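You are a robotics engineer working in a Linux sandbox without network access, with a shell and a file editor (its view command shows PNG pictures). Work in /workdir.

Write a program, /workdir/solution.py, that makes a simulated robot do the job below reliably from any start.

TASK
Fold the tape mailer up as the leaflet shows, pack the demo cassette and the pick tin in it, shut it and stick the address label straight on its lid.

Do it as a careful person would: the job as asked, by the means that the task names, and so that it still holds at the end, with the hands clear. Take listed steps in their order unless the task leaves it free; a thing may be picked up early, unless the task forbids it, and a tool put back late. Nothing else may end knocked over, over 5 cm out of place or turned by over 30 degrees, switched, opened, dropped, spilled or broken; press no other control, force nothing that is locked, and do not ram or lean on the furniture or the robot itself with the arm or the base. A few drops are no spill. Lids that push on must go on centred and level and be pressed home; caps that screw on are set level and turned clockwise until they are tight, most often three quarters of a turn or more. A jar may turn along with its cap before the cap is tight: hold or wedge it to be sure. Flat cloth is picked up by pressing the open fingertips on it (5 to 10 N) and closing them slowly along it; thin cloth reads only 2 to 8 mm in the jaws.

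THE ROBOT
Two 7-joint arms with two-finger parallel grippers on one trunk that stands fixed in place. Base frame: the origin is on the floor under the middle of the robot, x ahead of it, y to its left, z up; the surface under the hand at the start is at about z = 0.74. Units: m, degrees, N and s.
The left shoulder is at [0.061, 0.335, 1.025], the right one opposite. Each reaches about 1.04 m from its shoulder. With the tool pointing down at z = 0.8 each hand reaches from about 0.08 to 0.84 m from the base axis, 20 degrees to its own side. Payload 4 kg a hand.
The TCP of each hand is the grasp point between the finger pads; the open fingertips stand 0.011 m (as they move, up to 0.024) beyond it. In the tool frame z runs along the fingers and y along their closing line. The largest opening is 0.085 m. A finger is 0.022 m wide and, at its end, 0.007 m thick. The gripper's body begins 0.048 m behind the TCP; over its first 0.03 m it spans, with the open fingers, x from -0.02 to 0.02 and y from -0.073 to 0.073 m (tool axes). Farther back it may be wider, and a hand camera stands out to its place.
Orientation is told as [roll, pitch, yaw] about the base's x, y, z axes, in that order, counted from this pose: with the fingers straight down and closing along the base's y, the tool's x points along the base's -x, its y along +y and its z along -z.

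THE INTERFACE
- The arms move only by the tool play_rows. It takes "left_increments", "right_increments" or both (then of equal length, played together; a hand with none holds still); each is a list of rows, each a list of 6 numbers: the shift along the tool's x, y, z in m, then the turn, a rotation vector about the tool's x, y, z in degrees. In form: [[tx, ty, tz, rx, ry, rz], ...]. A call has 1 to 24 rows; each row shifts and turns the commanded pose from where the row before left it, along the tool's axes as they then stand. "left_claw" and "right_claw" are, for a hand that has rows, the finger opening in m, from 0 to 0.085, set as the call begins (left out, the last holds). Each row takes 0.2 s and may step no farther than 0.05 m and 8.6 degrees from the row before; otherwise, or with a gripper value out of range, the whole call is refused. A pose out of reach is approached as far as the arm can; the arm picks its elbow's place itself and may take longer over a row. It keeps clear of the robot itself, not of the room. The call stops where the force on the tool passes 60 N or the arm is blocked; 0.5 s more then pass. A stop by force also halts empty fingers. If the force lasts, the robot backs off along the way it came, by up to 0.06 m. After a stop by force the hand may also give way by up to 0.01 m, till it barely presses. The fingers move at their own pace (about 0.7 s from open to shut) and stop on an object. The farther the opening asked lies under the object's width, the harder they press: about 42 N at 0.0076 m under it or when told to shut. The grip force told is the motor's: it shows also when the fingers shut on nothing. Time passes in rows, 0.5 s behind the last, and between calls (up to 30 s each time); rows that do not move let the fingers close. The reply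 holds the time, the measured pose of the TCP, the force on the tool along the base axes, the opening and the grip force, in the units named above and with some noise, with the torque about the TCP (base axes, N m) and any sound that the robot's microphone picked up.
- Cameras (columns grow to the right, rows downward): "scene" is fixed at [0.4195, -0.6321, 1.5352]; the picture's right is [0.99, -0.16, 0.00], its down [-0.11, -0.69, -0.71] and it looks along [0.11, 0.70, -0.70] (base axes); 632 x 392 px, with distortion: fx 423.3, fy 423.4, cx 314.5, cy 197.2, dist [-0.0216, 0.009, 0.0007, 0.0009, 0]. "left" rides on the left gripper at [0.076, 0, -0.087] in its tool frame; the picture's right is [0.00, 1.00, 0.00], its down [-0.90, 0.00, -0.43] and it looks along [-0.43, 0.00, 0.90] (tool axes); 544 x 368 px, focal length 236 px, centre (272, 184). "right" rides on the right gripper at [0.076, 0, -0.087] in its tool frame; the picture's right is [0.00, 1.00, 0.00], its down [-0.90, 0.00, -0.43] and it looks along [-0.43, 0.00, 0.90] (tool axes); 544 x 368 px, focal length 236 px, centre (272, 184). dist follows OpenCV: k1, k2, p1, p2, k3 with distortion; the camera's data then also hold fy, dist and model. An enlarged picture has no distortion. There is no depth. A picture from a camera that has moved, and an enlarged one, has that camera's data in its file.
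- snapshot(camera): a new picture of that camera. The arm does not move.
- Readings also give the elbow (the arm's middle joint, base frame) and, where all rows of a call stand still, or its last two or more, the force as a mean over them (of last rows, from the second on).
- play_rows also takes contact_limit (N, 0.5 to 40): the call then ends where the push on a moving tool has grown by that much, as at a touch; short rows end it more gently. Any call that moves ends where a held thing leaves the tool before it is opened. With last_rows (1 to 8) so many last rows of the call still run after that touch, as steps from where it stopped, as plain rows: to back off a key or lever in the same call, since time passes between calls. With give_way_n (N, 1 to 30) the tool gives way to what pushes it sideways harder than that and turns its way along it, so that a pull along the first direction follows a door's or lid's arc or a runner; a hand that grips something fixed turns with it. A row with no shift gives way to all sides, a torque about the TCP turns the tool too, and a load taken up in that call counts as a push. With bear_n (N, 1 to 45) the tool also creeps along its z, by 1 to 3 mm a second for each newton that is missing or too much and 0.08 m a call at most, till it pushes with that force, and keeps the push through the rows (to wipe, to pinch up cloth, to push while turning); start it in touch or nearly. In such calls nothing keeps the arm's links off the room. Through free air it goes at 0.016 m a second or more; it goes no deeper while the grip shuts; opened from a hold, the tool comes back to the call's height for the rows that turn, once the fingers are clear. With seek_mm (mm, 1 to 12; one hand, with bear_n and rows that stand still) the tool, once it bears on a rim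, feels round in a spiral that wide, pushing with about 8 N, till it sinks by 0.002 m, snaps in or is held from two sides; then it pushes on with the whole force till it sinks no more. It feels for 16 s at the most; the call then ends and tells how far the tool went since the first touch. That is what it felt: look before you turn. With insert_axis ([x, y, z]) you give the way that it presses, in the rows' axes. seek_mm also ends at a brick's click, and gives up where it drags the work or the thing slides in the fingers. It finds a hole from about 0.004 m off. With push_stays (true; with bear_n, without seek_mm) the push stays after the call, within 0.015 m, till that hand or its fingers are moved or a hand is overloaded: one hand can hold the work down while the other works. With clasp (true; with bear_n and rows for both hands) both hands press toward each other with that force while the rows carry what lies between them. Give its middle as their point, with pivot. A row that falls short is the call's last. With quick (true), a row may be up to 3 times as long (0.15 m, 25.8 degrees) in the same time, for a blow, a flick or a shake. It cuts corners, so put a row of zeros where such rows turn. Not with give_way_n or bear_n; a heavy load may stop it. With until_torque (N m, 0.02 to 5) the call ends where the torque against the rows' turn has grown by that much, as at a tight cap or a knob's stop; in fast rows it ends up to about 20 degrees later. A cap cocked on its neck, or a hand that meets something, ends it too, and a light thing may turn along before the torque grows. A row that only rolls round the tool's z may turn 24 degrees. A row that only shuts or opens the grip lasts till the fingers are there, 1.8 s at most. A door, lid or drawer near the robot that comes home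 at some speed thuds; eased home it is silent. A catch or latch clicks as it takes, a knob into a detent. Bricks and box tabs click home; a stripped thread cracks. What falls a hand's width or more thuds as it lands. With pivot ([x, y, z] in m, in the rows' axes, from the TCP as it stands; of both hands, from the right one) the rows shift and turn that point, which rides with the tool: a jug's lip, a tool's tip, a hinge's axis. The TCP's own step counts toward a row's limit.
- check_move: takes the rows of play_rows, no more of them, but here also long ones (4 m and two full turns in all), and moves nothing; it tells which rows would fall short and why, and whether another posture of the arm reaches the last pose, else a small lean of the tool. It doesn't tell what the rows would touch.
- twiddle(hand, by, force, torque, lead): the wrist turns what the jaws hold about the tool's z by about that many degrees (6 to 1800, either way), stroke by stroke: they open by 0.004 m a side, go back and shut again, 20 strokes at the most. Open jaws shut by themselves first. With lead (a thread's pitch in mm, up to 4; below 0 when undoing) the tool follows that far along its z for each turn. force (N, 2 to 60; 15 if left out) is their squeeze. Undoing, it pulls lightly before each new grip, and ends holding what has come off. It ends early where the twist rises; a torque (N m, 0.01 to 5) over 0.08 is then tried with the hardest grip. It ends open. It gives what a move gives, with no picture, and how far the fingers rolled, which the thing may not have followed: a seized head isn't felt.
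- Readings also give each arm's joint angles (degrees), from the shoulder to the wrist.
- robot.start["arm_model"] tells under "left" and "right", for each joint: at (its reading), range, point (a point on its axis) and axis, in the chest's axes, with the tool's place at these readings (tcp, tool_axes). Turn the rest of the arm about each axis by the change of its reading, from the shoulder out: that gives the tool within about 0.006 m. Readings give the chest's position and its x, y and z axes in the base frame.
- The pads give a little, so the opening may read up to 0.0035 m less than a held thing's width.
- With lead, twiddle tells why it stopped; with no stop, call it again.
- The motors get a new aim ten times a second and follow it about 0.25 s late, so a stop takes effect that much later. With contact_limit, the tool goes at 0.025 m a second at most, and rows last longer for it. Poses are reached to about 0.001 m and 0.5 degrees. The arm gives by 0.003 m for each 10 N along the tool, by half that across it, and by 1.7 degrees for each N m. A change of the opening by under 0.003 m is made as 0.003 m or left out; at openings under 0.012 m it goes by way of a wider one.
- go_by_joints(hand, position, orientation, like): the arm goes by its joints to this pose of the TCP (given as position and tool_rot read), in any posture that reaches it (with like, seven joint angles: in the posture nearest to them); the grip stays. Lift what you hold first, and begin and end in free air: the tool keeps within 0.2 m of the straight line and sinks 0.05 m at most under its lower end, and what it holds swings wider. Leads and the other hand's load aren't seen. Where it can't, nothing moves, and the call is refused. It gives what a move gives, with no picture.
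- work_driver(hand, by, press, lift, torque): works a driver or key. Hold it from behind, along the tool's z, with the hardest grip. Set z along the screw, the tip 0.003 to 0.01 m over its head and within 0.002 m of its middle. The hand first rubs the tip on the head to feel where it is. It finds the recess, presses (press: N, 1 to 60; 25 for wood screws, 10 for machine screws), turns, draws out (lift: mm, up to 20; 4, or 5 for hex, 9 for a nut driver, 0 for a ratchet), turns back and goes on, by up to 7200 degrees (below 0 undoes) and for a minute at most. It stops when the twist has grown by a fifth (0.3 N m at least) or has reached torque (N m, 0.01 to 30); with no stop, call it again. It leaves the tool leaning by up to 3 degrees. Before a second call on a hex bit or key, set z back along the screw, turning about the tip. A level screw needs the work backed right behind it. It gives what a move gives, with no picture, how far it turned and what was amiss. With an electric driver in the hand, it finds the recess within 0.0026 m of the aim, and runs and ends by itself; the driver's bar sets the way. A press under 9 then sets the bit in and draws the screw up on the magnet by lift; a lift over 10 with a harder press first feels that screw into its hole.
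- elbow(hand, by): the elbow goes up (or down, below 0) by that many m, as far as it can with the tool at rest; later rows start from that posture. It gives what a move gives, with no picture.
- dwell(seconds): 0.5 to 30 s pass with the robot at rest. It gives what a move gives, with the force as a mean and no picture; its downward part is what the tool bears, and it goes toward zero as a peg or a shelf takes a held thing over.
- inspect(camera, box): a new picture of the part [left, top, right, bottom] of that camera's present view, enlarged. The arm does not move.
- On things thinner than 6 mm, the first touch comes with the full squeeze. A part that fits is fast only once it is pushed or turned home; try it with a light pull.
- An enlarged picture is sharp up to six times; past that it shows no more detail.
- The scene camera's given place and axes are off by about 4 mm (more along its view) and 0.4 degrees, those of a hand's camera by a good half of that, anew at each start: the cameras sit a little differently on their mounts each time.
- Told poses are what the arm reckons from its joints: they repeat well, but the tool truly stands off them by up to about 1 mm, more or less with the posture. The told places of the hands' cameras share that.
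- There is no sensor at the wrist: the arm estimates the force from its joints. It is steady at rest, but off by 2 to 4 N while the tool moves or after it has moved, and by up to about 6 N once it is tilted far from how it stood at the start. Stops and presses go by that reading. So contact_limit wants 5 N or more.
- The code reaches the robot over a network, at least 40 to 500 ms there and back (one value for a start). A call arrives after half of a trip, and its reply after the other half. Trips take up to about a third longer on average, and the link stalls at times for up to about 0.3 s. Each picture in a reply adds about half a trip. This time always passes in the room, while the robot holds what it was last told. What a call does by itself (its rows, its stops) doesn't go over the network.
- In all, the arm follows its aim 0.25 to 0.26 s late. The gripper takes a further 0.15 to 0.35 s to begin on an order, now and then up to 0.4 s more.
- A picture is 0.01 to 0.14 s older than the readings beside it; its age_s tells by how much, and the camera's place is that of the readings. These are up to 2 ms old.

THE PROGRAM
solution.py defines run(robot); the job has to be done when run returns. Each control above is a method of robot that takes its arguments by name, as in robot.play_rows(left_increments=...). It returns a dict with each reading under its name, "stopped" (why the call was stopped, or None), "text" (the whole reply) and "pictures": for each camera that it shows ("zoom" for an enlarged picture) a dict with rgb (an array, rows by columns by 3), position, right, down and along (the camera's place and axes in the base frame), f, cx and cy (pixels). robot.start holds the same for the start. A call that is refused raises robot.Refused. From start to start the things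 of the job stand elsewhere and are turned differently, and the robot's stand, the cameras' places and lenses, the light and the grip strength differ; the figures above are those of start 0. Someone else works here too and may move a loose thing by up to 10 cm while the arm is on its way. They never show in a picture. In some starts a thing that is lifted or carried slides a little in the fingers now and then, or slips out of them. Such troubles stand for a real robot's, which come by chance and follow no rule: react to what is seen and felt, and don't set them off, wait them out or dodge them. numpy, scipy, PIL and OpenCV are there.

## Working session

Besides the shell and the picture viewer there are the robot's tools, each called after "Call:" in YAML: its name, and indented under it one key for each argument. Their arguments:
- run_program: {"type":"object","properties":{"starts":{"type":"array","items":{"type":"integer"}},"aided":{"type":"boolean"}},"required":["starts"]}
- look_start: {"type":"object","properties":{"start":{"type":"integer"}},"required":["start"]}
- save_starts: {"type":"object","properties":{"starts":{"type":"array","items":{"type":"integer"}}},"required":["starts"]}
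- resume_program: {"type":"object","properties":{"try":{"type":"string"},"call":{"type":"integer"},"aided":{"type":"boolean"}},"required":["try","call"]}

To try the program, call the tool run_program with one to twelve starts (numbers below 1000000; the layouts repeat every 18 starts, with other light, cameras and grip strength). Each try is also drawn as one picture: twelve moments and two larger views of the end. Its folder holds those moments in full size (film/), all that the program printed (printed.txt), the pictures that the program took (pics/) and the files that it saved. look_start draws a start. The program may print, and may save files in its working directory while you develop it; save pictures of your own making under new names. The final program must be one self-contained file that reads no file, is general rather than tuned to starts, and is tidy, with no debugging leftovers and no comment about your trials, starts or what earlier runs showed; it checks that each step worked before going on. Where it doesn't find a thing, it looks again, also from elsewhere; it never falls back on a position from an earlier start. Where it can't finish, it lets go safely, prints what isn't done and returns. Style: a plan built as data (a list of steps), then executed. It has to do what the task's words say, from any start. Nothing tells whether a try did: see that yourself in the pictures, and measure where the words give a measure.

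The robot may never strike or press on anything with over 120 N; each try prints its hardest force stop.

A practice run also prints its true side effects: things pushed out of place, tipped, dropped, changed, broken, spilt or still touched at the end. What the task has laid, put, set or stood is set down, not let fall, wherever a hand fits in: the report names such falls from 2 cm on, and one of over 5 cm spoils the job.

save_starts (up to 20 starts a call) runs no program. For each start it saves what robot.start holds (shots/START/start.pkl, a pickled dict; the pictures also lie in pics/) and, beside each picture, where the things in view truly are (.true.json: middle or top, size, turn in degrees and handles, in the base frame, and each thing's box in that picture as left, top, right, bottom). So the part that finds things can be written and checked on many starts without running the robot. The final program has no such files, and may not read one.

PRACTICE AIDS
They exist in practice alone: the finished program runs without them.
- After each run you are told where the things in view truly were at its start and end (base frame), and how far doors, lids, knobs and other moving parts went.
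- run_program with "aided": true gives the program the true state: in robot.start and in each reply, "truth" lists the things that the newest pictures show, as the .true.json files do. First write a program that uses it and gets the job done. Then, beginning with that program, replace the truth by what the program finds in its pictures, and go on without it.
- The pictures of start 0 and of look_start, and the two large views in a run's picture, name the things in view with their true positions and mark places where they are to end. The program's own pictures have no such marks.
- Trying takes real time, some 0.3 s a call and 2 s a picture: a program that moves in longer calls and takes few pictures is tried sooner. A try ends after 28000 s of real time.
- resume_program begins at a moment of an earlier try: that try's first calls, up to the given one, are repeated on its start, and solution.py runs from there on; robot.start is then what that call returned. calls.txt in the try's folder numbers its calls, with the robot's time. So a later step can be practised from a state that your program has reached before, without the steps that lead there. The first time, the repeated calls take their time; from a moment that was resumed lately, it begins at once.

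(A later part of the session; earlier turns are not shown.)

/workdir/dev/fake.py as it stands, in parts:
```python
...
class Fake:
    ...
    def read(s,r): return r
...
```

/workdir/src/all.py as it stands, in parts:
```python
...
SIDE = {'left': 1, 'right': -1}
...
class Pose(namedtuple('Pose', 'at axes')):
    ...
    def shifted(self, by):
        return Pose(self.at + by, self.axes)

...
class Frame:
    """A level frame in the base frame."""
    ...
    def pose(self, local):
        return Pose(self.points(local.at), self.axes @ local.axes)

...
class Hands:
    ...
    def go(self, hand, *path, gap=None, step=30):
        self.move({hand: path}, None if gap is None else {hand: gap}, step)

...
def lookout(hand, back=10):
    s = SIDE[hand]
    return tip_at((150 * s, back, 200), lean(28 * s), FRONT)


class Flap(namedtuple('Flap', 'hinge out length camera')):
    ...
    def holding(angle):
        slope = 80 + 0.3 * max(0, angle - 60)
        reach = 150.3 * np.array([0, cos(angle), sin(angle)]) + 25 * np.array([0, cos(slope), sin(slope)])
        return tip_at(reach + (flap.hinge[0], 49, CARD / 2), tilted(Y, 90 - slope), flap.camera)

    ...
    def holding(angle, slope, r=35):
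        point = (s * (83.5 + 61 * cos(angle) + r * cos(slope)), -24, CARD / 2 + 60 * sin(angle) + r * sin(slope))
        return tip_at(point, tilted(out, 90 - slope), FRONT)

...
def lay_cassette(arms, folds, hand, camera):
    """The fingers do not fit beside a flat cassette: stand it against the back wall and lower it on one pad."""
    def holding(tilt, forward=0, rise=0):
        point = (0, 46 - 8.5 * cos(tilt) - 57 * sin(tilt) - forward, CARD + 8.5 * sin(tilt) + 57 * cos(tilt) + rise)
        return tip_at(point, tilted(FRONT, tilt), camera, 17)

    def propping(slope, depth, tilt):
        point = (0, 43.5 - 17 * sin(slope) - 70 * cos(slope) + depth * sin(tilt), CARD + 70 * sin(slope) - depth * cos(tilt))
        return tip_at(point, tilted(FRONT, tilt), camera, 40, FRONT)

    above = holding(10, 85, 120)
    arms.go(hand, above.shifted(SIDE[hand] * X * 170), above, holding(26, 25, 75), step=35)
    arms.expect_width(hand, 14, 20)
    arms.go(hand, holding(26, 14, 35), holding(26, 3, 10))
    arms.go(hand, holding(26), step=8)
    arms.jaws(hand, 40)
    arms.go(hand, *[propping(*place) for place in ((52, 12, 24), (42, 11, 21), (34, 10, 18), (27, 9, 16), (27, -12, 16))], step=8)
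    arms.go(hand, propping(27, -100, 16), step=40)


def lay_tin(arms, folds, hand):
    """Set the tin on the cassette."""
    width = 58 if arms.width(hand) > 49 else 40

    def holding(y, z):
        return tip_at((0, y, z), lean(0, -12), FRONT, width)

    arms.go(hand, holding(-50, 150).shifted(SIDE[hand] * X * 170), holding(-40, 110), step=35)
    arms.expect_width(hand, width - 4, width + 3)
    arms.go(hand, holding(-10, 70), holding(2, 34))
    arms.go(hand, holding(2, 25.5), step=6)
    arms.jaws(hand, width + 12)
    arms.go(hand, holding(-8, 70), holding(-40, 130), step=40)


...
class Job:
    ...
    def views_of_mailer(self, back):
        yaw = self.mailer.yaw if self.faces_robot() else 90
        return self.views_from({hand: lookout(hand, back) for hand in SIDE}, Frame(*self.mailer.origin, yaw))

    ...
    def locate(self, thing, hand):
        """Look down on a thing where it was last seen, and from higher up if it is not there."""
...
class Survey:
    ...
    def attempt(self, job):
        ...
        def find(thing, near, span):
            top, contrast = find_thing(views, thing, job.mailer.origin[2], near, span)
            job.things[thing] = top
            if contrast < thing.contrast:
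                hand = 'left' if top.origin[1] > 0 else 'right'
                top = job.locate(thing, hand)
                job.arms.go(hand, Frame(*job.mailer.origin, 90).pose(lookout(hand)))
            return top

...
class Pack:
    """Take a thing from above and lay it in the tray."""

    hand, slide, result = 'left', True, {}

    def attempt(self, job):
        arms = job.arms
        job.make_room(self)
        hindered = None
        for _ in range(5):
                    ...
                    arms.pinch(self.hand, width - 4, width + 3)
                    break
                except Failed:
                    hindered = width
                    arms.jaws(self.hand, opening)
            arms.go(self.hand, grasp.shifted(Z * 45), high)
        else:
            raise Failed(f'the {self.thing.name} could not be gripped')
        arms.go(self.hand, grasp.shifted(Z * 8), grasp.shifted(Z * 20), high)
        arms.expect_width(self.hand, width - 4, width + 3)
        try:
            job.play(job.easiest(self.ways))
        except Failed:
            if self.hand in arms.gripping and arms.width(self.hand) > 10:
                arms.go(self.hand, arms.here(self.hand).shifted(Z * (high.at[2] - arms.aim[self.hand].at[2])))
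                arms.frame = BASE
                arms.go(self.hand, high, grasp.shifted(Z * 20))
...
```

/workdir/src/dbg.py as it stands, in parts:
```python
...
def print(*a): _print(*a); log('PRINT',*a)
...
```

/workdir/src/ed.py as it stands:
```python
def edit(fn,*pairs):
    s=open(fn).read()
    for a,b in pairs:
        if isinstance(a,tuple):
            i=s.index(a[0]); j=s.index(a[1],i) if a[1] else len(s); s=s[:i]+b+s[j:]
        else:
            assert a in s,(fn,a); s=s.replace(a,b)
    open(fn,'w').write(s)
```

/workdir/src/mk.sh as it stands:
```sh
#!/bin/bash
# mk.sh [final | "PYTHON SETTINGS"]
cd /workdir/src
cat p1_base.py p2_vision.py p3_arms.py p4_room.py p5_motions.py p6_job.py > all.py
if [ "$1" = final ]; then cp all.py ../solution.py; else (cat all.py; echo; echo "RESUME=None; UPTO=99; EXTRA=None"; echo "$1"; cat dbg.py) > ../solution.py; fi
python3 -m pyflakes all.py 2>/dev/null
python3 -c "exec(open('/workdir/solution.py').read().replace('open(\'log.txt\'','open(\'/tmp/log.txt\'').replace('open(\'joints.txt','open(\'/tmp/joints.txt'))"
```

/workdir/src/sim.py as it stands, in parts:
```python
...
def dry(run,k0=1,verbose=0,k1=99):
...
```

```bash
cd /workdir; ls runs/106_start204; ls runs/106_start204/film; ls runs/106_start204/pics | wc -l; grep -n "" runs/106_start204/calls.txt | sed -n '1,3p'; for s in 200 201 202 203 204 205 206 207 208 209 210 211; do echo $s $(cat runs/106_start$s/printed.txt | tr '\n' '|'); done
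```

```text
calls.txt
film
film.png
pics
printed.txt
solution.py
00_0s.png
01_25s.png
02_65s.png
03_92s.png
04_132s.png
05_169s.png
06_241s.png
07_297s.png
08_415s.png
09_515s.png
10_673s.png
11_710s.png
226
1:1 2.3 s play_rows
2:2 2.4 s snapshot
3:3 2.5 s snapshot
200 find the things on the table: out of reach, approached as far as the arm can: row 1 (row 1: joint 6 at its end (1 is at the shoulder); short by 0.021 m and 3.0 degrees)|The mailer is folded, packed, shut and labelled.|
201 The mailer is folded, packed, shut and labelled.|
202 The mailer is folded, packed, shut and labelled.|
203 The mailer is folded, packed, shut and labelled.|
204 pack the pick tin: the left jaws read 0.0 mm|The mailer is folded, packed, shut and labelled.|
205 The mailer is folded, packed, shut and labelled.|
206 The mailer is folded, packed, shut and labelled.|
207 The mailer is folded, packed, shut and labelled.|
208 The mailer is folded, packed, shut and labelled.|
209 The mailer is folded, packed, shut and labelled.|
210 The mailer is folded, packed, shut and labelled.|
211 The mailer is folded, packed, shut and labelled.|
```

View /workdir/runs/106_start204/film.png

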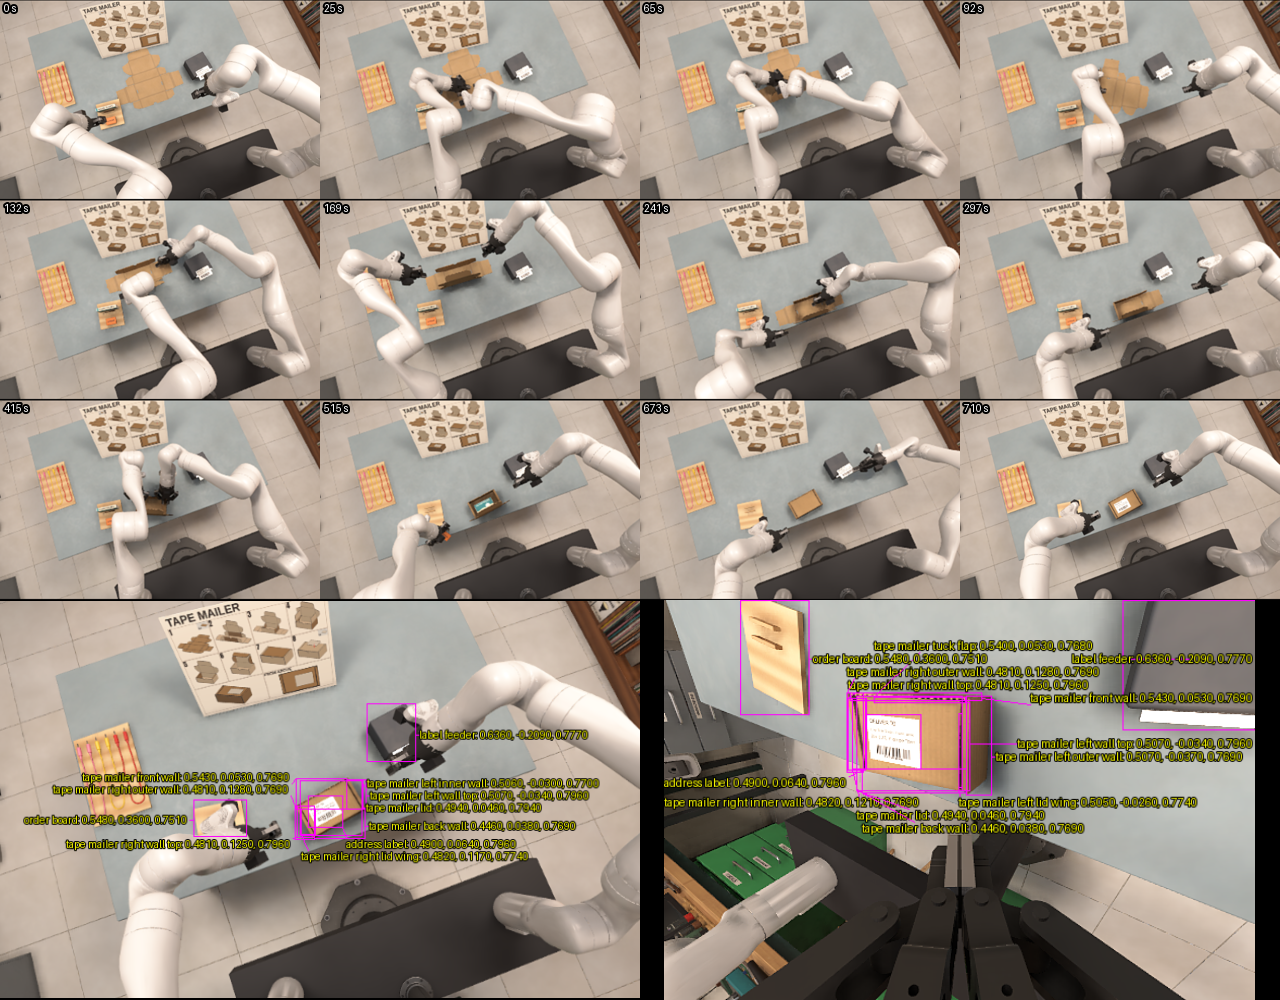

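```bash
cd /workdir; awk '$2>478 && $2<545' runs/106_start204/calls.txt | tr '\n' ';'; echo; ls runs/106_start204/pics | grep png | tr '\n' ' '; cat runs/106_start204/pics/$(ls runs/106_start204/pics | grep json | sed -n 70p)
```

```text
315 478.5 s play_rows;316 479.8 s play_rows;317 480.8 s play_rows;318 482.2 s play_rows;319 484.7 s play_rows;320 485.9 s play_rows;321 489.1 s play_rows;322 489.1 s snapshot;323 489.3 s snapshot;324 491.4 s play_rows;325 491.4 s snapshot;326 492.7 s play_rows;327 492.8 s snapshot;328 496.7 s play_rows;329 496.8 s snapshot;330 498.0 s play_rows;331 499.9 s play_rows;332 502.2 s play_rows;333 502.9 s play_rows;334 504.3 s play_rows;335 505.5 s play_rows;336 508.3 s play_rows;337 508.4 s snapshot;338 508.5 s snapshot;339 510.6 s play_rows;340 510.6 s snapshot;341 511.9 s play_rows;342 511.9 s snapshot;343 514.9 s play_rows;344 515.0 s snapshot;345 516.2 s play_rows;346 518.1 s play_rows;347 520.3 s play_rows;348 522.9 s play_rows;349 524.3 s play_rows;350 525.2 s play_rows;351 527.0 s play_rows;352 528.6 s play_rows;353 530.4 s play_rows;354 530.5 s snapshot;355 530.6 s snapshot;356 532.8 s play_rows;357 534.2 s play_rows;358 535.0 s play_rows;359 536.1 s play_rows;360 537.3 s play_rows;361 538.7 s play_rows;362 540.1 s play_rows;363 541.1 s play_rows;364 541.2 s snapshot;365 541.3 s snapshot;366 543.4 s play_rows;
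000_left.png 000_right.png 000_scene.png 002_left.png 003_right.png 006_left.png 007_right.png 009_left.png 010_right.png 013_left.png 014_right.png 016_left.png 017_right.png 024_left.png 025_right.png 040_left.png 041_right.png 043_left.png 044_right.png 051_left.png 052_right.png 062_left.png 063_right.png 065_left.png 066_right.png 078_left.png 079_right.png 085_left.png 086_right.png 111_left.png 112_right.png 114_left.png 115_right.png 129_left.png 130_right.png 132_left.png 133_right.png 142_left.png 143_right.png 147_left.png 148_right.png 162_left.png 163_right.png 166_left.png 167_right.png 171_left.png 172_right.png 214_left.png 215_right.png 217_left.png 218_right.png 231_left.png 232_right.png 243_left.png 244_right.png 259_left.png 260_right.png 262_left.png 263_right.png 276_left.png 277_right.png 286_left.png 287_right.png 329_left.png 330_right.png 332_left.png 333_right.png 346_left.png 347_right.png 349_left.png 351_left.png 353_left.png 365_left.png 366_right.png 368_left.png 370_left.png 372_left.png 380_left.png 381_right.png 383_left.png 385_left.png 388_left.png 398_left.png 399_right.png 408_left.png 409_right.png 419_left.png 420_right.png 422_left.png 423_right.png 432_left.png 433_right.png 443_left.png 444_right.png 446_left.png 447_right.png 455_left.png 456_right.png 467_left.png 468_right.png 470_left.png 471_right.png 474_left.png 475_right.png 498_left.png 499_right.png 501_left.png 502_right.png 504_right.png 506_right.png 515_left.png 531_left.png 532_right.png {"position": [0.5639, 0.3155, 1.0661], "right": [-0.0044, -1.0, 0.0044], "down": [-0.9951, 0.0048, 0.0991], "along": [-0.0991, -0.004, -0.9951], "f": 236.5, "cx": 272.0, "cy": 184.0, "age_s": 0.03}
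```

```bash
cd /workdir; python3 -c "
from PIL import Image, ImageDraw
n=['368_left','370_left','372_left','383_left','385_left','388_left']
W=Image.new('RGB',(544*3,368*2))
for k,x in enumerate(n):
    im=Image.open(f'runs/106_start204/pics/{x}.png').convert('RGB'); ImageDraw.Draw(im).text((4,4),x,fill='yellow'); W.paste(im,(k%3*544,k//3*368))
W.save('/tmp/m204.png')"
```

```text
(no output)
```

View /tmp/m204.png

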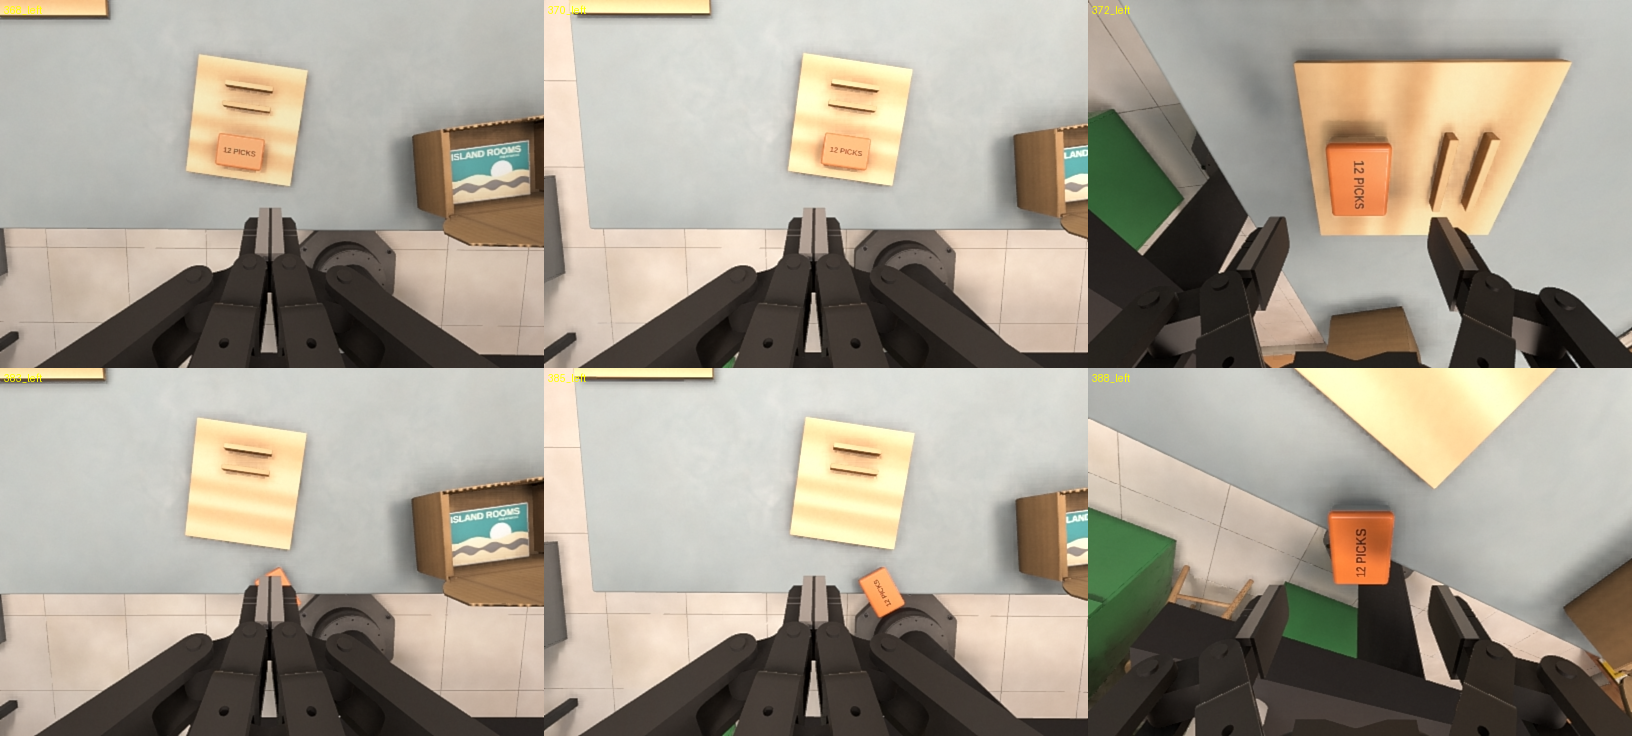

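```bash
cd /workdir; cat > dev/ends.py <<'E'
import sys, glob, os, re, json
import numpy as np
from PIL import Image, ImageDraw
run=sys.argv[1]
dirs=sorted(glob.glob(f'/workdir/runs/{run}_start*'))
def crop(p):
    return Image.open(p).convert('RGB').crop((130,20,410,230))
W=Image.new('RGB',(280*6,210*((len(dirs)+2)//3)))
for k,d in enumerate(dirs):
    pics=sorted(glob.glob(d+'/pics/*_left.png'),key=lambda p:int(os.path.basename(p).split('_')[0]))
    allp=sorted(glob.glob(d+'/pics/*_[lr]*.png'),key=lambda p:int(os.path.basename(p).split('_')[0]))
    names=[os.path.basename(p) for p in allp]
    # the first pair of pictures after the last run of left-only pictures of the packing
    idx=[i for i in range(len(names)-4) if all('left' in n for n in names[i:i+3])]
    i=idx[-1]
    while 'right' not in names[i]: i+=1
    for j,p in enumerate((allp[i-1],allp[-1])):
        im=crop(p); ImageDraw.Draw(im).text((3,3),d.split('start')[-1]+' '+os.path.basename(p),fill='yellow')
        W.paste(im,((k%3*2+j)*280,k//3*210))
W.save('/tmp/ends.png')
E
python3 dev/ends.py 106
```

```text
(no output)
```

View /tmp/ends.png

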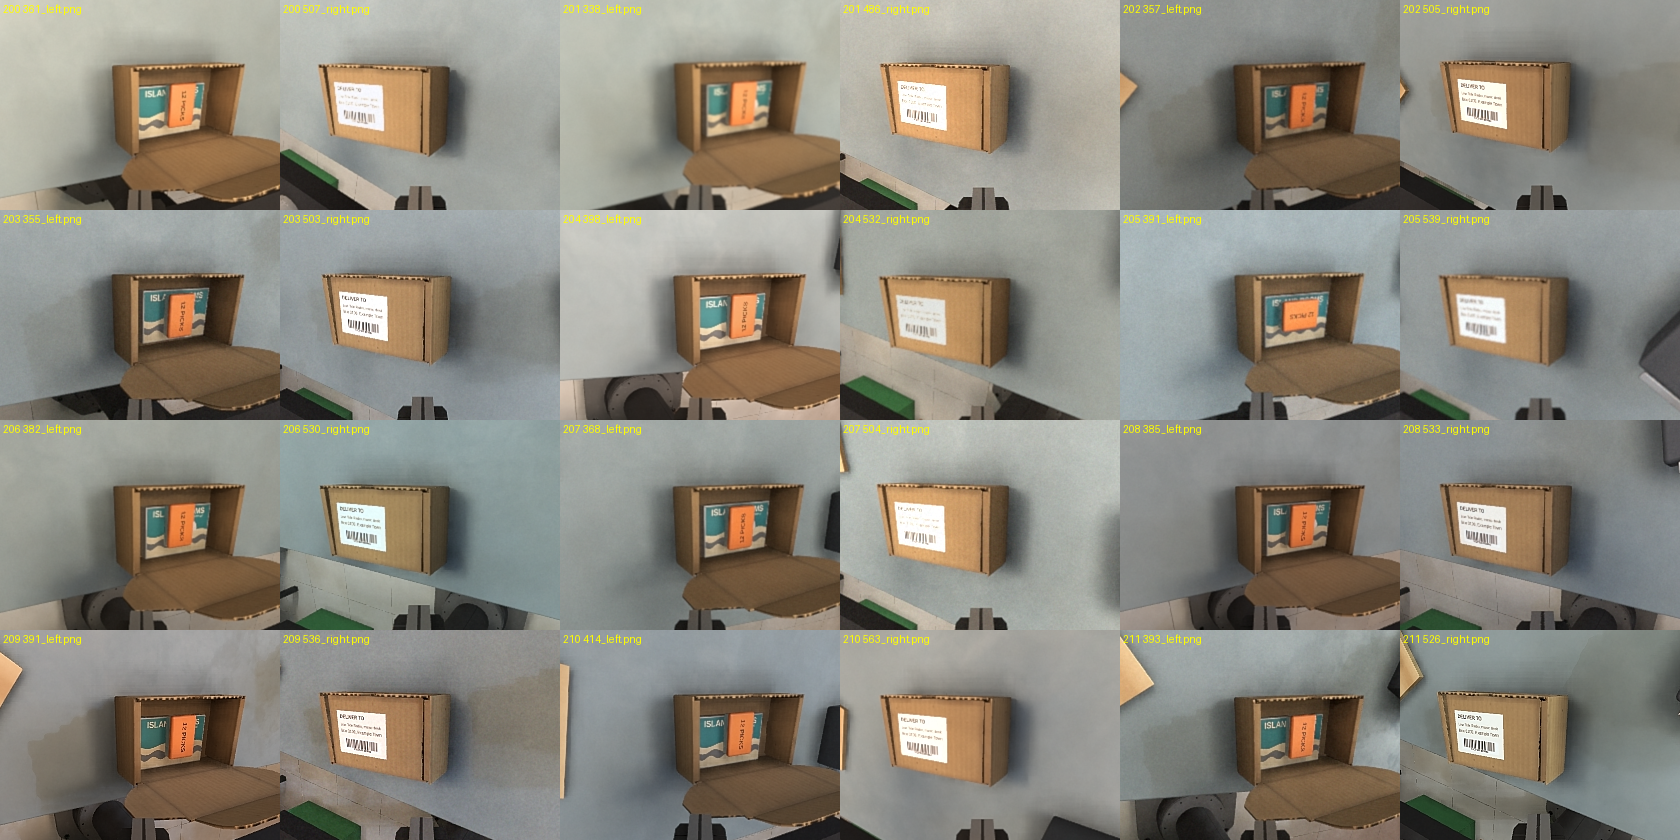

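```bash
cd /workdir; head -40 runs/106_start200/calls.txt | tr '\n' ';'; echo; ls runs/106_start200/pics | grep json | head -30 | while read f; do echo $f $(cut -c1-130 runs/106_start200/pics/$f); done; cat src/sim.py | head -120
```

```text
1 2.8 s play_rows;2 2.9 s snapshot;3 3.1 s snapshot;4 6.0 s play_rows;5 6.1 s snapshot;6 6.3 s snapshot;7 9.4 s play_rows;8 9.6 s snapshot;9 9.8 s snapshot;10 11.7 s play_rows;11 11.8 s snapshot;12 12.0 s snapshot;13 15.2 s play_rows;14 15.4 s snapshot;15 15.6 s snapshot;16 18.6 s play_rows;17 18.7 s snapshot;18 20.1 s play_rows;19 20.2 s snapshot;20 23.8 s play_rows;21 24.6 s play_rows;22 27.4 s play_rows;23 27.5 s snapshot;24 27.7 s snapshot;25 28.8 s play_rows;26 28.9 s snapshot;27 29.1 s snapshot;28 30.3 s play_rows;29 30.4 s snapshot;30 30.6 s snapshot;31 32.5 s play_rows;32 32.6 s snapshot;33 32.8 s snapshot;34 36.2 s play_rows;35 36.3 s snapshot;36 36.5 s snapshot;37 43.8 s play_rows;38 45.2 s play_rows;39 46.0 s play_rows;40 50.4 s play_rows;
000_left.json {"position": [0.3707, 0.4874, 1.138], "right": [-0.0005, 1.0, -0.0014], "down": [0.9012, 0.001, 0.4334], "along": [0.4334, -0.0011
000_right.json {"position": [0.3007, 0.0097, 1.1408], "right": [0.0006, 1.0, -0.0009], "down": [0.9033, -0.0002, 0.429], "along": [0.429, -0.001,
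000_scene.json {"position": [0.3842, 0.0843, 1.8465], "right": [0.4018, -0.9157, 0.0], "down": [-0.8996, -0.3948, -0.187], "along": [0.1712, 0.07
002_left.json {"position": [0.3247, 0.241, 1.1715], "right": [0.1431, 0.9897, 0.0005], "down": [0.8935, -0.1294, 0.4299], "along": [0.4256, -0.0
003_right.json {"position": [0.3252, -0.2194, 1.1711], "right": [0.1396, 0.9902, 0.0018], "down": [0.8949, -0.1269, 0.4279], "along": [0.424, -0.
006_left.json {"position": [0.4301, 0.2768, 1.1707], "right": [1.0, 0.0056, -0.0031], "down": [0.0065, -0.9017, 0.4323], "along": [-0.0004, -0.4
007_right.json {"position": [0.4315, -0.1231, 1.1703], "right": [1.0, 0.0006, -0.0029], "down": [0.0018, -0.9009, 0.434], "along": [-0.0023, -0.4
009_left.json {"position": [0.5161, 0.17, 1.1709], "right": [-0.0041, -1.0, 0.0002], "down": [-0.9021, 0.0038, 0.4315], "along": [-0.4315, 0.001
010_right.json {"position": [0.5154, -0.1694, 1.1709], "right": [0.0029, -1.0, -0.0001], "down": [-0.9027, -0.0027, 0.4302], "along": [-0.4302, -
013_left.json {"position": [0.622, 0.3309, 1.1925], "right": [-0.0005, -1.0, -0.0011], "down": [-0.9999, 0.0005, 0.0139], "along": [-0.0139, 0.0
014_right.json {"position": [0.6215, -0.33, 1.1929], "right": [-0.0023, -1.0, 0.0024], "down": [-1.0, 0.0023, 0.0091], "along": [-0.0091, -0.0023
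016_left.json {"position": [0.5405, 0.4008, 1.0384], "right": [-0.004, -0.8825, 0.4704], "down": [-0.9054, 0.2029, 0.3728], "along": [-0.4244, -
017_right.json {"position": [0.5406, -0.002, 1.0387], "right": [-0.0006, -0.8815, -0.4723], "down": [-0.9034, -0.2021, 0.3782], "along": [-0.4288
020_left.json {"position": [0.4808, 0.404, 1.0652], "right": [0.0038, -1.0, 0.0034], "down": [-0.9947, -0.0034, 0.1029], "along": [-0.1029, -0.0
022_left.json {"position": [0.4804, 0.4826, 1.0659], "right": [-0.0035, -1.0, -0.0039], "down": [-0.9953, 0.0032, 0.0964], "along": [-0.0963, 0.
027_left.json {"position": [0.5161, 0.2998, 1.1724], "right": [-0.0025, -1.0, -0.0025], "down": [-0.9041, 0.0012, 0.4273], "along": [-0.4273, 0.
028_right.json {"position": [0.5174, -0.2994, 1.1718], "right": [0.0025, -1.0, -0.0003], "down": [-0.901, -0.0024, 0.4338], "along": [-0.4338, -0
031_left.json {"position": [0.546, 0.2703, 1.171], "right": [-0.004, -1.0, 0.0008], "down": [-0.9005, 0.004, 0.435], "along": [-0.435, 0.0011, -
032_right.json {"position": [0.5466, -0.2691, 1.1701], "right": [0.002, -1.0, -0.0004], "down": [-0.9008, -0.0019, 0.4343], "along": [-0.4343, -0
034_left.json {"position": [0.5558, 0.2402, 1.1716], "right": [0.0045, -1.0, 0.0004], "down": [-0.9027, -0.004, 0.4304], "along": [-0.4304, -0.0
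035_right.json {"position": [0.5557, -0.2396, 1.1708], "right": [-0.0082, -0.9999, 0.0071], "down": [-0.9025, 0.0105, 0.4305], "along": [-0.4305,
037_left.json {"position": [0.662, 0.4002, 1.1933], "right": [-0.0034, -1.0, -0.0019], "down": [-0.9999, 0.0034, 0.0116], "along": [-0.0116, 0.0
038_right.json {"position": [0.6625, -0.3998, 1.1923], "right": [0.0046, -1.0, -0.0001], "down": [-1.0, -0.0046, 0.0071], "along": [-0.0071, 0.00
041_left.json {"position": [0.5414, 0.4019, 1.0375], "right": [-0.0043, -0.8803, 0.4744], "down": [-0.9043, 0.2059, 0.3739], "along": [-0.4268,
042_right.json {"position": [0.5419, -0.0016, 1.0394], "right": [-0.0054, -0.8823, -0.4708], "down": [-0.9019, -0.1991, 0.3833], "along": [-0.431
049_left.json {"position": [0.3467, 0.2121, 0.9798], "right": [-0.8637, 0.4735, -0.1728], "down": [0.3677, 0.8265, 0.4265], "along": [0.3447, 0.
050_right.json {"position": [0.4963, 0.0719, 0.7816], "right": [-0.9809, -0.1929, -0.0268], "down": [-0.0989, 0.3753, 0.9216], "along": [-0.1677,
065_left.json {"position": [0.5399, 0.4049, 1.0368], "right": [0.0034, -0.885, 0.4658], "down": [-0.9028, 0.1976, 0.382], "along": [-0.4301, -0.
066_right.json {"position": [0.5401, 0.0008, 1.0374], "right": [0.0041, -0.8822, -0.4708], "down": [-0.9024, -0.2061, 0.3784], "along": [-0.4309,
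068_left.json {"position": [0.4592, 0.405, 1.0383], "right": [0.0005, -0.8816, 0.472], "down": [-0.9034, 0.2021, 0.3782], "along": [-0.4288, -0.
# offline dry run of the plan: ideal outcomes, true kinematics, fine collision model
import sys,pickle,inspect,time,glob
exec(open('/workdir/src/all.py').read())
sys.path.insert(0,'/workdir/dev'); import col
np.set_printoptions(precision=0,suppress=True,linewidth=200)
class Kin:
    def __init__(s,m,chest=(0,0,1.0247)):
        s.at=np.array(m['at']); s.rng=np.array(m['range']); s.pt=np.array(m['point'])+chest; s.ax=np.array([unit(a) for a in m['axis']])
        s.tcp=np.array(m['tcp'])+chest; s.R=Rotation.from_matrix(np.array(m['tool_axes']).T).as_matrix()
    def fk(s,q):
        Rs=Rotation.from_rotvec(s.ax*np.radians(q-s.at)[:,None]).as_matrix()
        R=np.eye(3); t=np.zeros(3); P=[];A=[]
        for i in range(7):
            P.append(R@s.pt[i]+t); A.append(R@s.ax[i]); t=t+R@(s.pt[i]-Rs[i]@s.pt[i]); R=R@Rs[i]
        return R@s.tcp+t,R@s.R,np.array(P),np.array(A)
    def ik(s,p,R,q0,centre=0.15,it=14):
        q=np.array(q0,float); mid=s.rng.mean(1); half=(s.rng[:,1]-s.rng[:,0])/2
        for i in range(it):
            pc,Rc,P,A=s.fk(q); e=np.r_[p-pc,.3*Rotation.from_matrix(R@Rc.T).as_rotvec()]
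            if np.abs(e).max()<3e-4 and i>3: break
            J=np.vstack([np.cross(A,pc-P).T,.3*A.T]); Ji=J.T@np.linalg.inv(J@J.T+1e-4*np.eye(6)); dq=Ji@e
            if i<it-5: dq+=(np.eye(7)-Ji@J)@(-centre*((q-mid)/half)**5)
            dq*=min(1,.3/max(np.abs(dq).max(),1e-9)); q=np.clip(q+np.degrees(dq),s.rng[:,0],s.rng[:,1])
        return q,np.abs(e).max()
def fine(g): return [thinned(c,5) for c in col.hand(g)]
fine=lru_cache(None)(fine)
def card_cloud(frame,folds):
    out={}
    for (n,p),ax,o in zip(PANELS.items(),*panel_poses(frame,folds)):
        if n not in _PC: _PC[n]=col._poly(p.outline,3.5)[:,:2]
        out[n]=_PC[n]@ax[:,:2].T+o
    return out
_PC={}
def sh(h): return h.replace('left ','L').replace('right ','R').replace(' wall','').replace('wall ','').replace(' ear','E')
class Fake:
    class Refused(Exception): pass
    def __init__(s,start,verbose):
        s.start=dict(start); s.r=dict(start); s.kin={h:Kin(start['arm_model'][h]) for h in SIDE}; s.q={h:np.array(start[h+'_joint angles']) for h in SIDE}
        s.pose={}; s.gap=dict.fromkeys(SIDE,85); s.v=verbose; s.job=None; s.n=0; s.t=0; s.worst={}
        for h in SIDE:
            s.pose[h]=Pose(np.array(start[h+'_position'])*1000,Rotation.from_euler('xyz',start[h+'_tool_rot'],degrees=True).as_matrix()*(-1,1,-1))
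    def reply(s):
        r={'stopped':None,'text':'click','time_s':s.t}
        for h in SIDE:
            r[h+'_position']=s.pose[h].at/1000; r[h+'_tool_rot']=Rotation.from_matrix(s.pose[h].axes*(-1,1,-1)).as_euler('xyz',degrees=True)
            r[h+'_finger_gap']=s.gap[h]/1000; r[h+'_force']=[0,0,0]; r[h+'_joint angles']=s.q[h]
        return r
    def dwell(s,seconds): s.t+=seconds; return s.reply()
    def bad(s,k,v,where):
        if k not in s.worst or v<s.worst[k][0]: s.worst[k]=(v,where)
    def play_rows(s,**k):
        s.n+=1; job=s.job; hs=[h for h in SIDE if h+'_increments' in k]; N=len(k[hs[0]+'_increments']); s.t+=.2*N+.7
        fr=[f for f in inspect.stack(0) if f.function not in('play_rows','follow','move','go','jaws','pinch','press','relax')][0]; where='%s:%d'%(fr.function,fr.lineno)
        for h in hs:
            if h+'_claw' in k: s.gap[h]=k[h+'_claw']*1000
        near={}
        if job.mailer is not None:
            cl=card_cloud(job.mailer,job.folds); names=np.concatenate([[n]*len(c) for n,c in cl.items()]); tree=spatial.cKDTree(np.vstack(list(cl.values())))
        for i in range(N):
            for h in hs:
                r=np.array(k[h+'_increments'][i]); assert np.linalg.norm(r[:3])<=.05 and np.linalg.norm(r[3:])<=8.6
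                p=s.pose[h]; s.pose[h]=p=Pose(p.at+p.axes@r[:3]*1000,p.axes@Rotation.from_rotvec(r[3:],degrees=True).as_matrix())
                s.q[h],e=s.kin[h].ik(p.at/1000,p.axes,s.q[h])
                if e>.002: s.q[h],e=s.kin[h].ik(p.at/1000,p.axes,s.q[h],it=60)
                s.bad('ik',-e*1000,where+' '+h[0]+str(s.q[h]))
                L=np.linalg.norm(p.backed(WRIST).at-SHOULDER[h]); s.bad('far',730.5-L,where); s.bad('near',L-260,where)
                F,P=(c@p.axes.T+p.at for c in fine(round(s.gap[h]))); C=np.vstack([F,P])
                if job.room is not None:
                    ii=[np.clip(np.round((v-g[0])/6),0,len(g)-1).astype(int) for v,g in zip((C-Z*job.room.table).T,(Room.XS,Room.YS,Room.ZS))]
                    if fr.function not in('attempt','let_go') : s.bad('room',float(job.room.distance[ii[0],ii[1],ii[2]].min()),where)
                if s.v and job.mailer is not None and fr.function not in ('slide',):
                    for tag,c in(('f',F),('H',P)):
                        d,j=tree.query(c,distance_upper_bound=12); m=np.isfinite(d)
                        for dd,jj in zip(d[m],j[m]): kk=tag+':'+sh(names[jj]); near[kk]=min(near.get(kk,99),dd-1.2)
            a,b=(np.vstack(fine(round(s.gap[h])))@s.pose[h].axes.T+s.pose[h].at for h in SIDE)
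            if i%2==0 or i==N-1: s.bad('hands',min(60,spatial.cKDTree(a).query(b[::2],distance_upper_bound=60)[0].min()),where)
        if s.v and near and (s.v>1 or fr.function in('views_from','let_go','take','hover','hold_down','hold_corner','attempt','square_walls')): print('     ',where,hs,' '.join('%s=%.0f'%kv for kv in near.items()))
        return s.reply()
def dry(run,k0=1,verbose=0,k1=99):
    global find_thing,fit_top,shows,plain_top,outlined
    num=int(run.split('start')[1])%18
    start=pickle.load(open('/workdir/shots/%d/start.pkl'%num,'rb')); R=Fake(start,verbose); job=Job(R); R.job=job
    st=pickle.load(open('/workdir/runs/%s/state%02d.pkl'%(run,k0),'rb'))
    job.arms.press=lambda hand,pose,depth,creep=0,step=8:Hands.press(job.arms,hand,pose,0)
    job.arms.hold=job.arms.press
    job.view=lambda hand:None; job.glance=lambda:None
    job.arms.expect_width=lambda hand,a,b:R.gap.update({hand:(a+b)/2}) or job.arms.note(R.reply())
    job.arms.give=lambda hand:np.array([0,0,3.5])
    def look(hoped=None):
        job.folds.update(hoped or {})
        if hoped: 
            for n in('front','back'):
                if n in hoped:
                    for h in SIDE: job.folds[f'{h} {n} ear']=-8
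        for back in (10,90)[:1+bool(hoped)]: job.views_of_mailer(back)
    job.look=look
    find_thing=lambda views,thing,*a:(job.things[thing],1); fit_top=lambda views,looks,size,top,*a:(top,1); shows=lambda *a:1; plain_top=lambda view,size,top,*a:top; outlined=shows; job.arms.raise_elbow=job.arms.turn_shoulder_forward=lambda h:0
    joints={h:start[f'{h}_joint angles'][6] for h in SIDE}
    for az in(172,90,0): job.views_from({h:tip_at((430,200*s,1060),Z,level(-s*np.sign(joints[h])*az)) for h,s in SIDE.items()})
    job.arms.frame=BASE; job.arms.move({h:[Pose(*p)] for h,p in st['aim'].items()})
    job.believe(st['values']); job.things={t:Frame(*v) for t,v in zip((TIN,CASSETTE,LABEL),st['things'])}
    job.room=Room.__new__(Room); job.room.__dict__.update(pickle.load(open(st['room'] if st['room'][0]=='/' else '/workdir/runs/%s/room.pkl'%run,'rb'))); job.room.distance=job.room.distance.astype(np.float32)
    sl=job.slide; pl=job.play; notes=[]
    def slide(goal): notes.append('>(%.0f %.0f %.0f)'%(*goal.origin[:2],goal.yaw)); sl(goal)
    def play(m): notes.append('c%.2f'%job.cost(Rehearsal(m,job.folds,{h:job.mailer.local(p) for h,p in job.arms.aim.items()}))); pl(m)
    job.slide=slide; job.play=play
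    print('==',run,'edge',job.room.edge)
    for k,step in list(enumerate(PLAN))[k0:k1+1]:
        R.worst={}; notes.clear(); t0=time.time()
        if verbose: print(k,step.name)
        try: carry_out(job,step)
        except Failed as e: print('FAILED',e)
        lim={'ik':-2,'far':0.6,'near':3,'room':8,'hands':12}
        w=' '.join('%s=%.0f@%s'%(n,v,wh) for n,(v,wh) in R.worst.items() if v<lim[n])
        print(' %2d'%k,*notes,w)
    print('  calls',R.n,'t %.0f'%R.t)
if __name__=='__main__':
    for r in sys.argv[2:]: dry(r,verbose=int(sys.argv[1]))
```

```bash
cd /workdir; grep -l "jaws read\|held thing" runs/*/printed.txt | while read f; do echo $f: $(grep -h "jaws read\|held thing" $f | cut -c1-150 | head -3 | tr '\n' '|'); done | tail -30; grep -l "find the things on the table:" runs/*/printed.txt | while read f; do echo $f: $(grep -h "find the things on the table:" $f | cut -c1-190 | head -3 | tr '\n' '|'); done | tail
```

```text
runs/073_start9/printed.txt: stand the back wall up: the right jaws read 0.0 mm|
runs/076_start49/printed.txt: lift the back wall: the right jaws read 0.0 mm|turn the right ears in: the left jaws read 2.7 mm|turn the right ears in: the left jaws read 2.7 mm|
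runs/089_start36/printed.txt: roll the left side over its ears: the left jaws read 0.0 mm|
runs/089_start42/printed.txt: pack the pick tin: the left jaws read 45.4 mm|pack the pick tin: the left jaws read 45.4 mm|pack the pick tin: the left jaws read 45.4 mm|
runs/089_start43/printed.txt: roll the right side over its ears: the right jaws read 0.0 mm|
runs/094_start46/printed.txt: roll the right side over its ears: the right jaws read 0.0 mm|
runs/094_start52/printed.txt: lift the back wall: the left jaws read 0.0 mm|
runs/094_start67/printed.txt: bend the tuck flap: the left jaws read 15.9 mm|bend the tuck flap: the left jaws read 13.6 mm|
runs/102_start115/printed.txt: roll the left side over its ears: the left jaws read 0.0 mm|
runs/102_start129/printed.txt: pack the pick tin: the left jaws read 0.0 mm|
runs/104_start123/printed.txt: pack the cassette: the left jaws read 0.0 mm|
runs/105_start123/printed.txt: pack the cassette: the left jaws read 0.0 mm|
runs/106_start204/printed.txt: pack the pick tin: the left jaws read 0.0 mm|
runs/106_start200/printed.txt: find the things on the table: out of reach, approached as far as the arm can: row 1 (row 1: joint 6 at its end (1 is at the shoulder); short by 0.021 m and 3.0 degrees)|
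```

```bash
cd /workdir; python3 -c "
from PIL import Image, ImageDraw
import glob
W=Image.new('RGB',(316*5,196*4))
for k in range(18):
    p=glob.glob(f'shots/{k}/pics/*scene.png')[0]
    im=Image.open(p).convert('RGB').resize((316,196),Image.LANCZOS); ImageDraw.Draw(im).text((4,4),str(k),fill='yellow'); W.paste(im,(k%5*316,k//5*196))
W.save('/tmp/lay.png')"; cat src/REF
```

```text
092_start54 089_start37 084_start38 092_start57 089_start40 084_start41 092_start60 093_start61 084_start44 092_start45 092_start46 092_start47 092_start48 084_start49 092_start50 092_start51 093_start52 093_start53
```

View /tmp/lay.png

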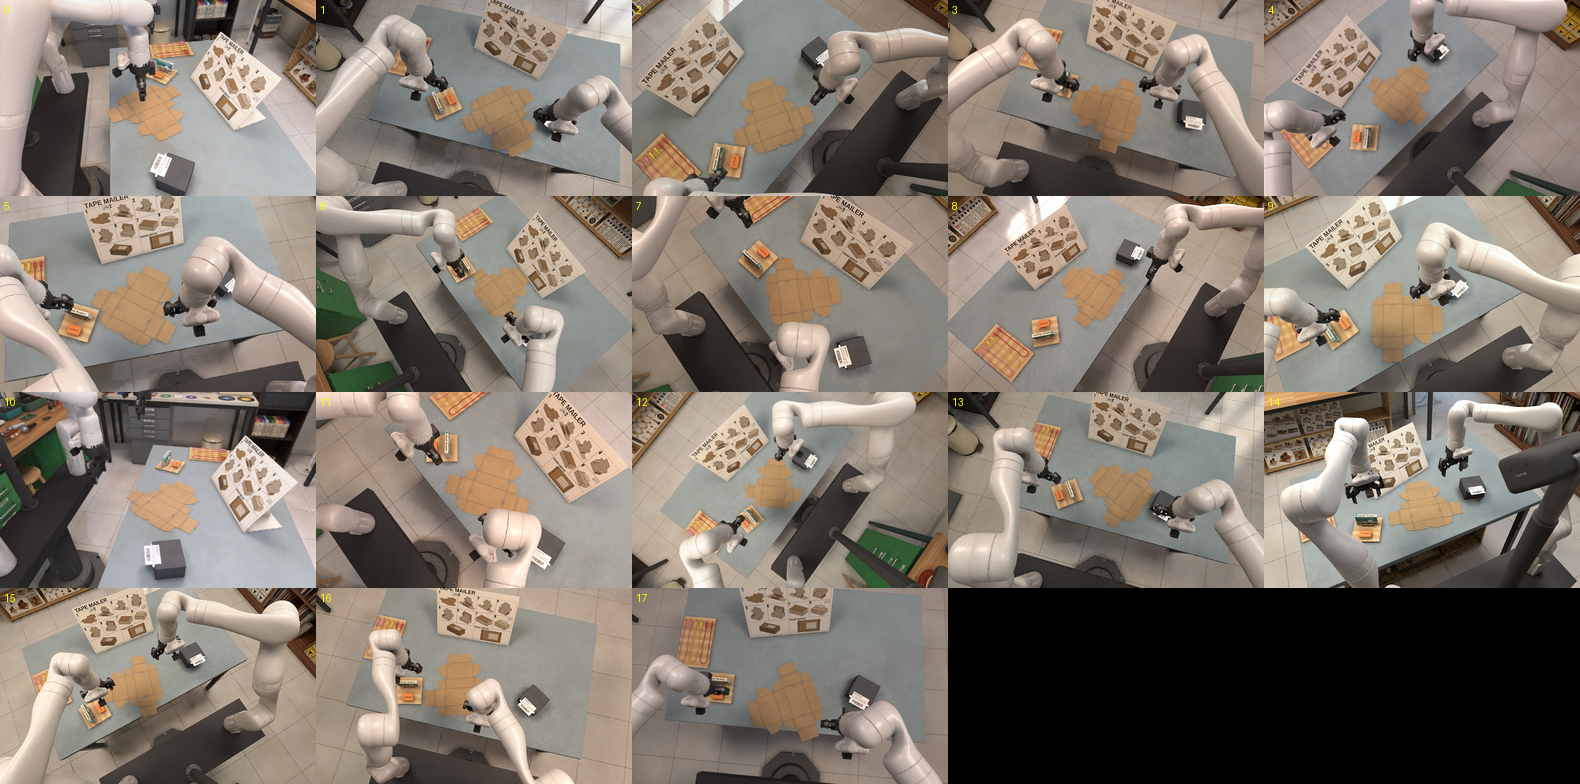

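```bash
cd /workdir/src; cat > /tmp/e.py <<'E'
from ed import edit
edit('p6_job.py',
("""                hand = 'left' if top.origin[1] > 0 else 'right'
                top = job.locate(thing, hand)
                job.arms.go(hand, Frame(*job.mailer.origin, 90).pose(lookout(hand)))
""","""                top = job.locate(thing, 'left' if top.origin[1] > 0 else 'right')
                views.extend(job.views_of_mailer(10))
"""),
('''    """Take a thing from above and lay it in the tray."""''','''    """Take a thing from above, carry it low and lay it in the tray."""'''),
("grasp.shifted(Z * 8), grasp.shifted(Z * 20), high)","*[grasp.shifted(Z * rise) for rise in (8, 20, 50, 80)])"))
edit('p5_motions.py',
("above = holding(10, 85, 120)","above = holding(10, 85, 92)"),
("arms.go(hand, holding(-50, 150).shifted(SIDE[hand] * X * 170), holding(-40, 110), step=35)",
 "arms.go(hand, holding(-40, 95).shifted(SIDE[hand] * X * 170), holding(-25, 92), step=35)"))
E
PYTHONPATH=. python3 /tmp/e.py; ./mk.sh final; diff /workdir/dev/all_106.py all.py; cat > t34.py <<'E'
import sys
exec(open('sim.py').read().split("if __name__")[0])
for r in sys.argv[2:]:
    try: dry(r,k0=9,k1=10,verbose=int(sys.argv[1]))
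    except Exception as e: print(r,'ERR',repr(e))
E
ls ../runs/097_start*/state09.pkl ../runs/102_start*/state09.pkl | wc -l; nproc
```

```text
1193c1193
<     above = holding(10, 85, 120)
---
>     above = holding(10, 85, 92)
1210c1210
<     arms.go(hand, holding(-50, 150).shifted(SIDE[hand] * X * 170), holding(-40, 110), step=35)
---
>     arms.go(hand, holding(-40, 95).shifted(SIDE[hand] * X * 170), holding(-25, 92), step=35)
1564,1566c1564,1565
<                 hand = 'left' if top.origin[1] > 0 else 'right'
<                 top = job.locate(thing, hand)
<                 job.arms.go(hand, Frame(*job.mailer.origin, 90).pose(lookout(hand)))
---
>                 top = job.locate(thing, 'left' if top.origin[1] > 0 else 'right')
>                 views.extend(job.views_of_mailer(10))
1637c1636
<     """Take a thing from above and lay it in the tray."""
---
>     """Take a thing from above, carry it low and lay it in the tray."""
1663c1662
<         arms.go(self.hand, grasp.shifted(Z * 8), grasp.shifted(Z * 20), high)
---
>         arms.go(self.hand, *[grasp.shifted(Z * rise) for rise in (8, 20, 50, 80)])
24
2
```

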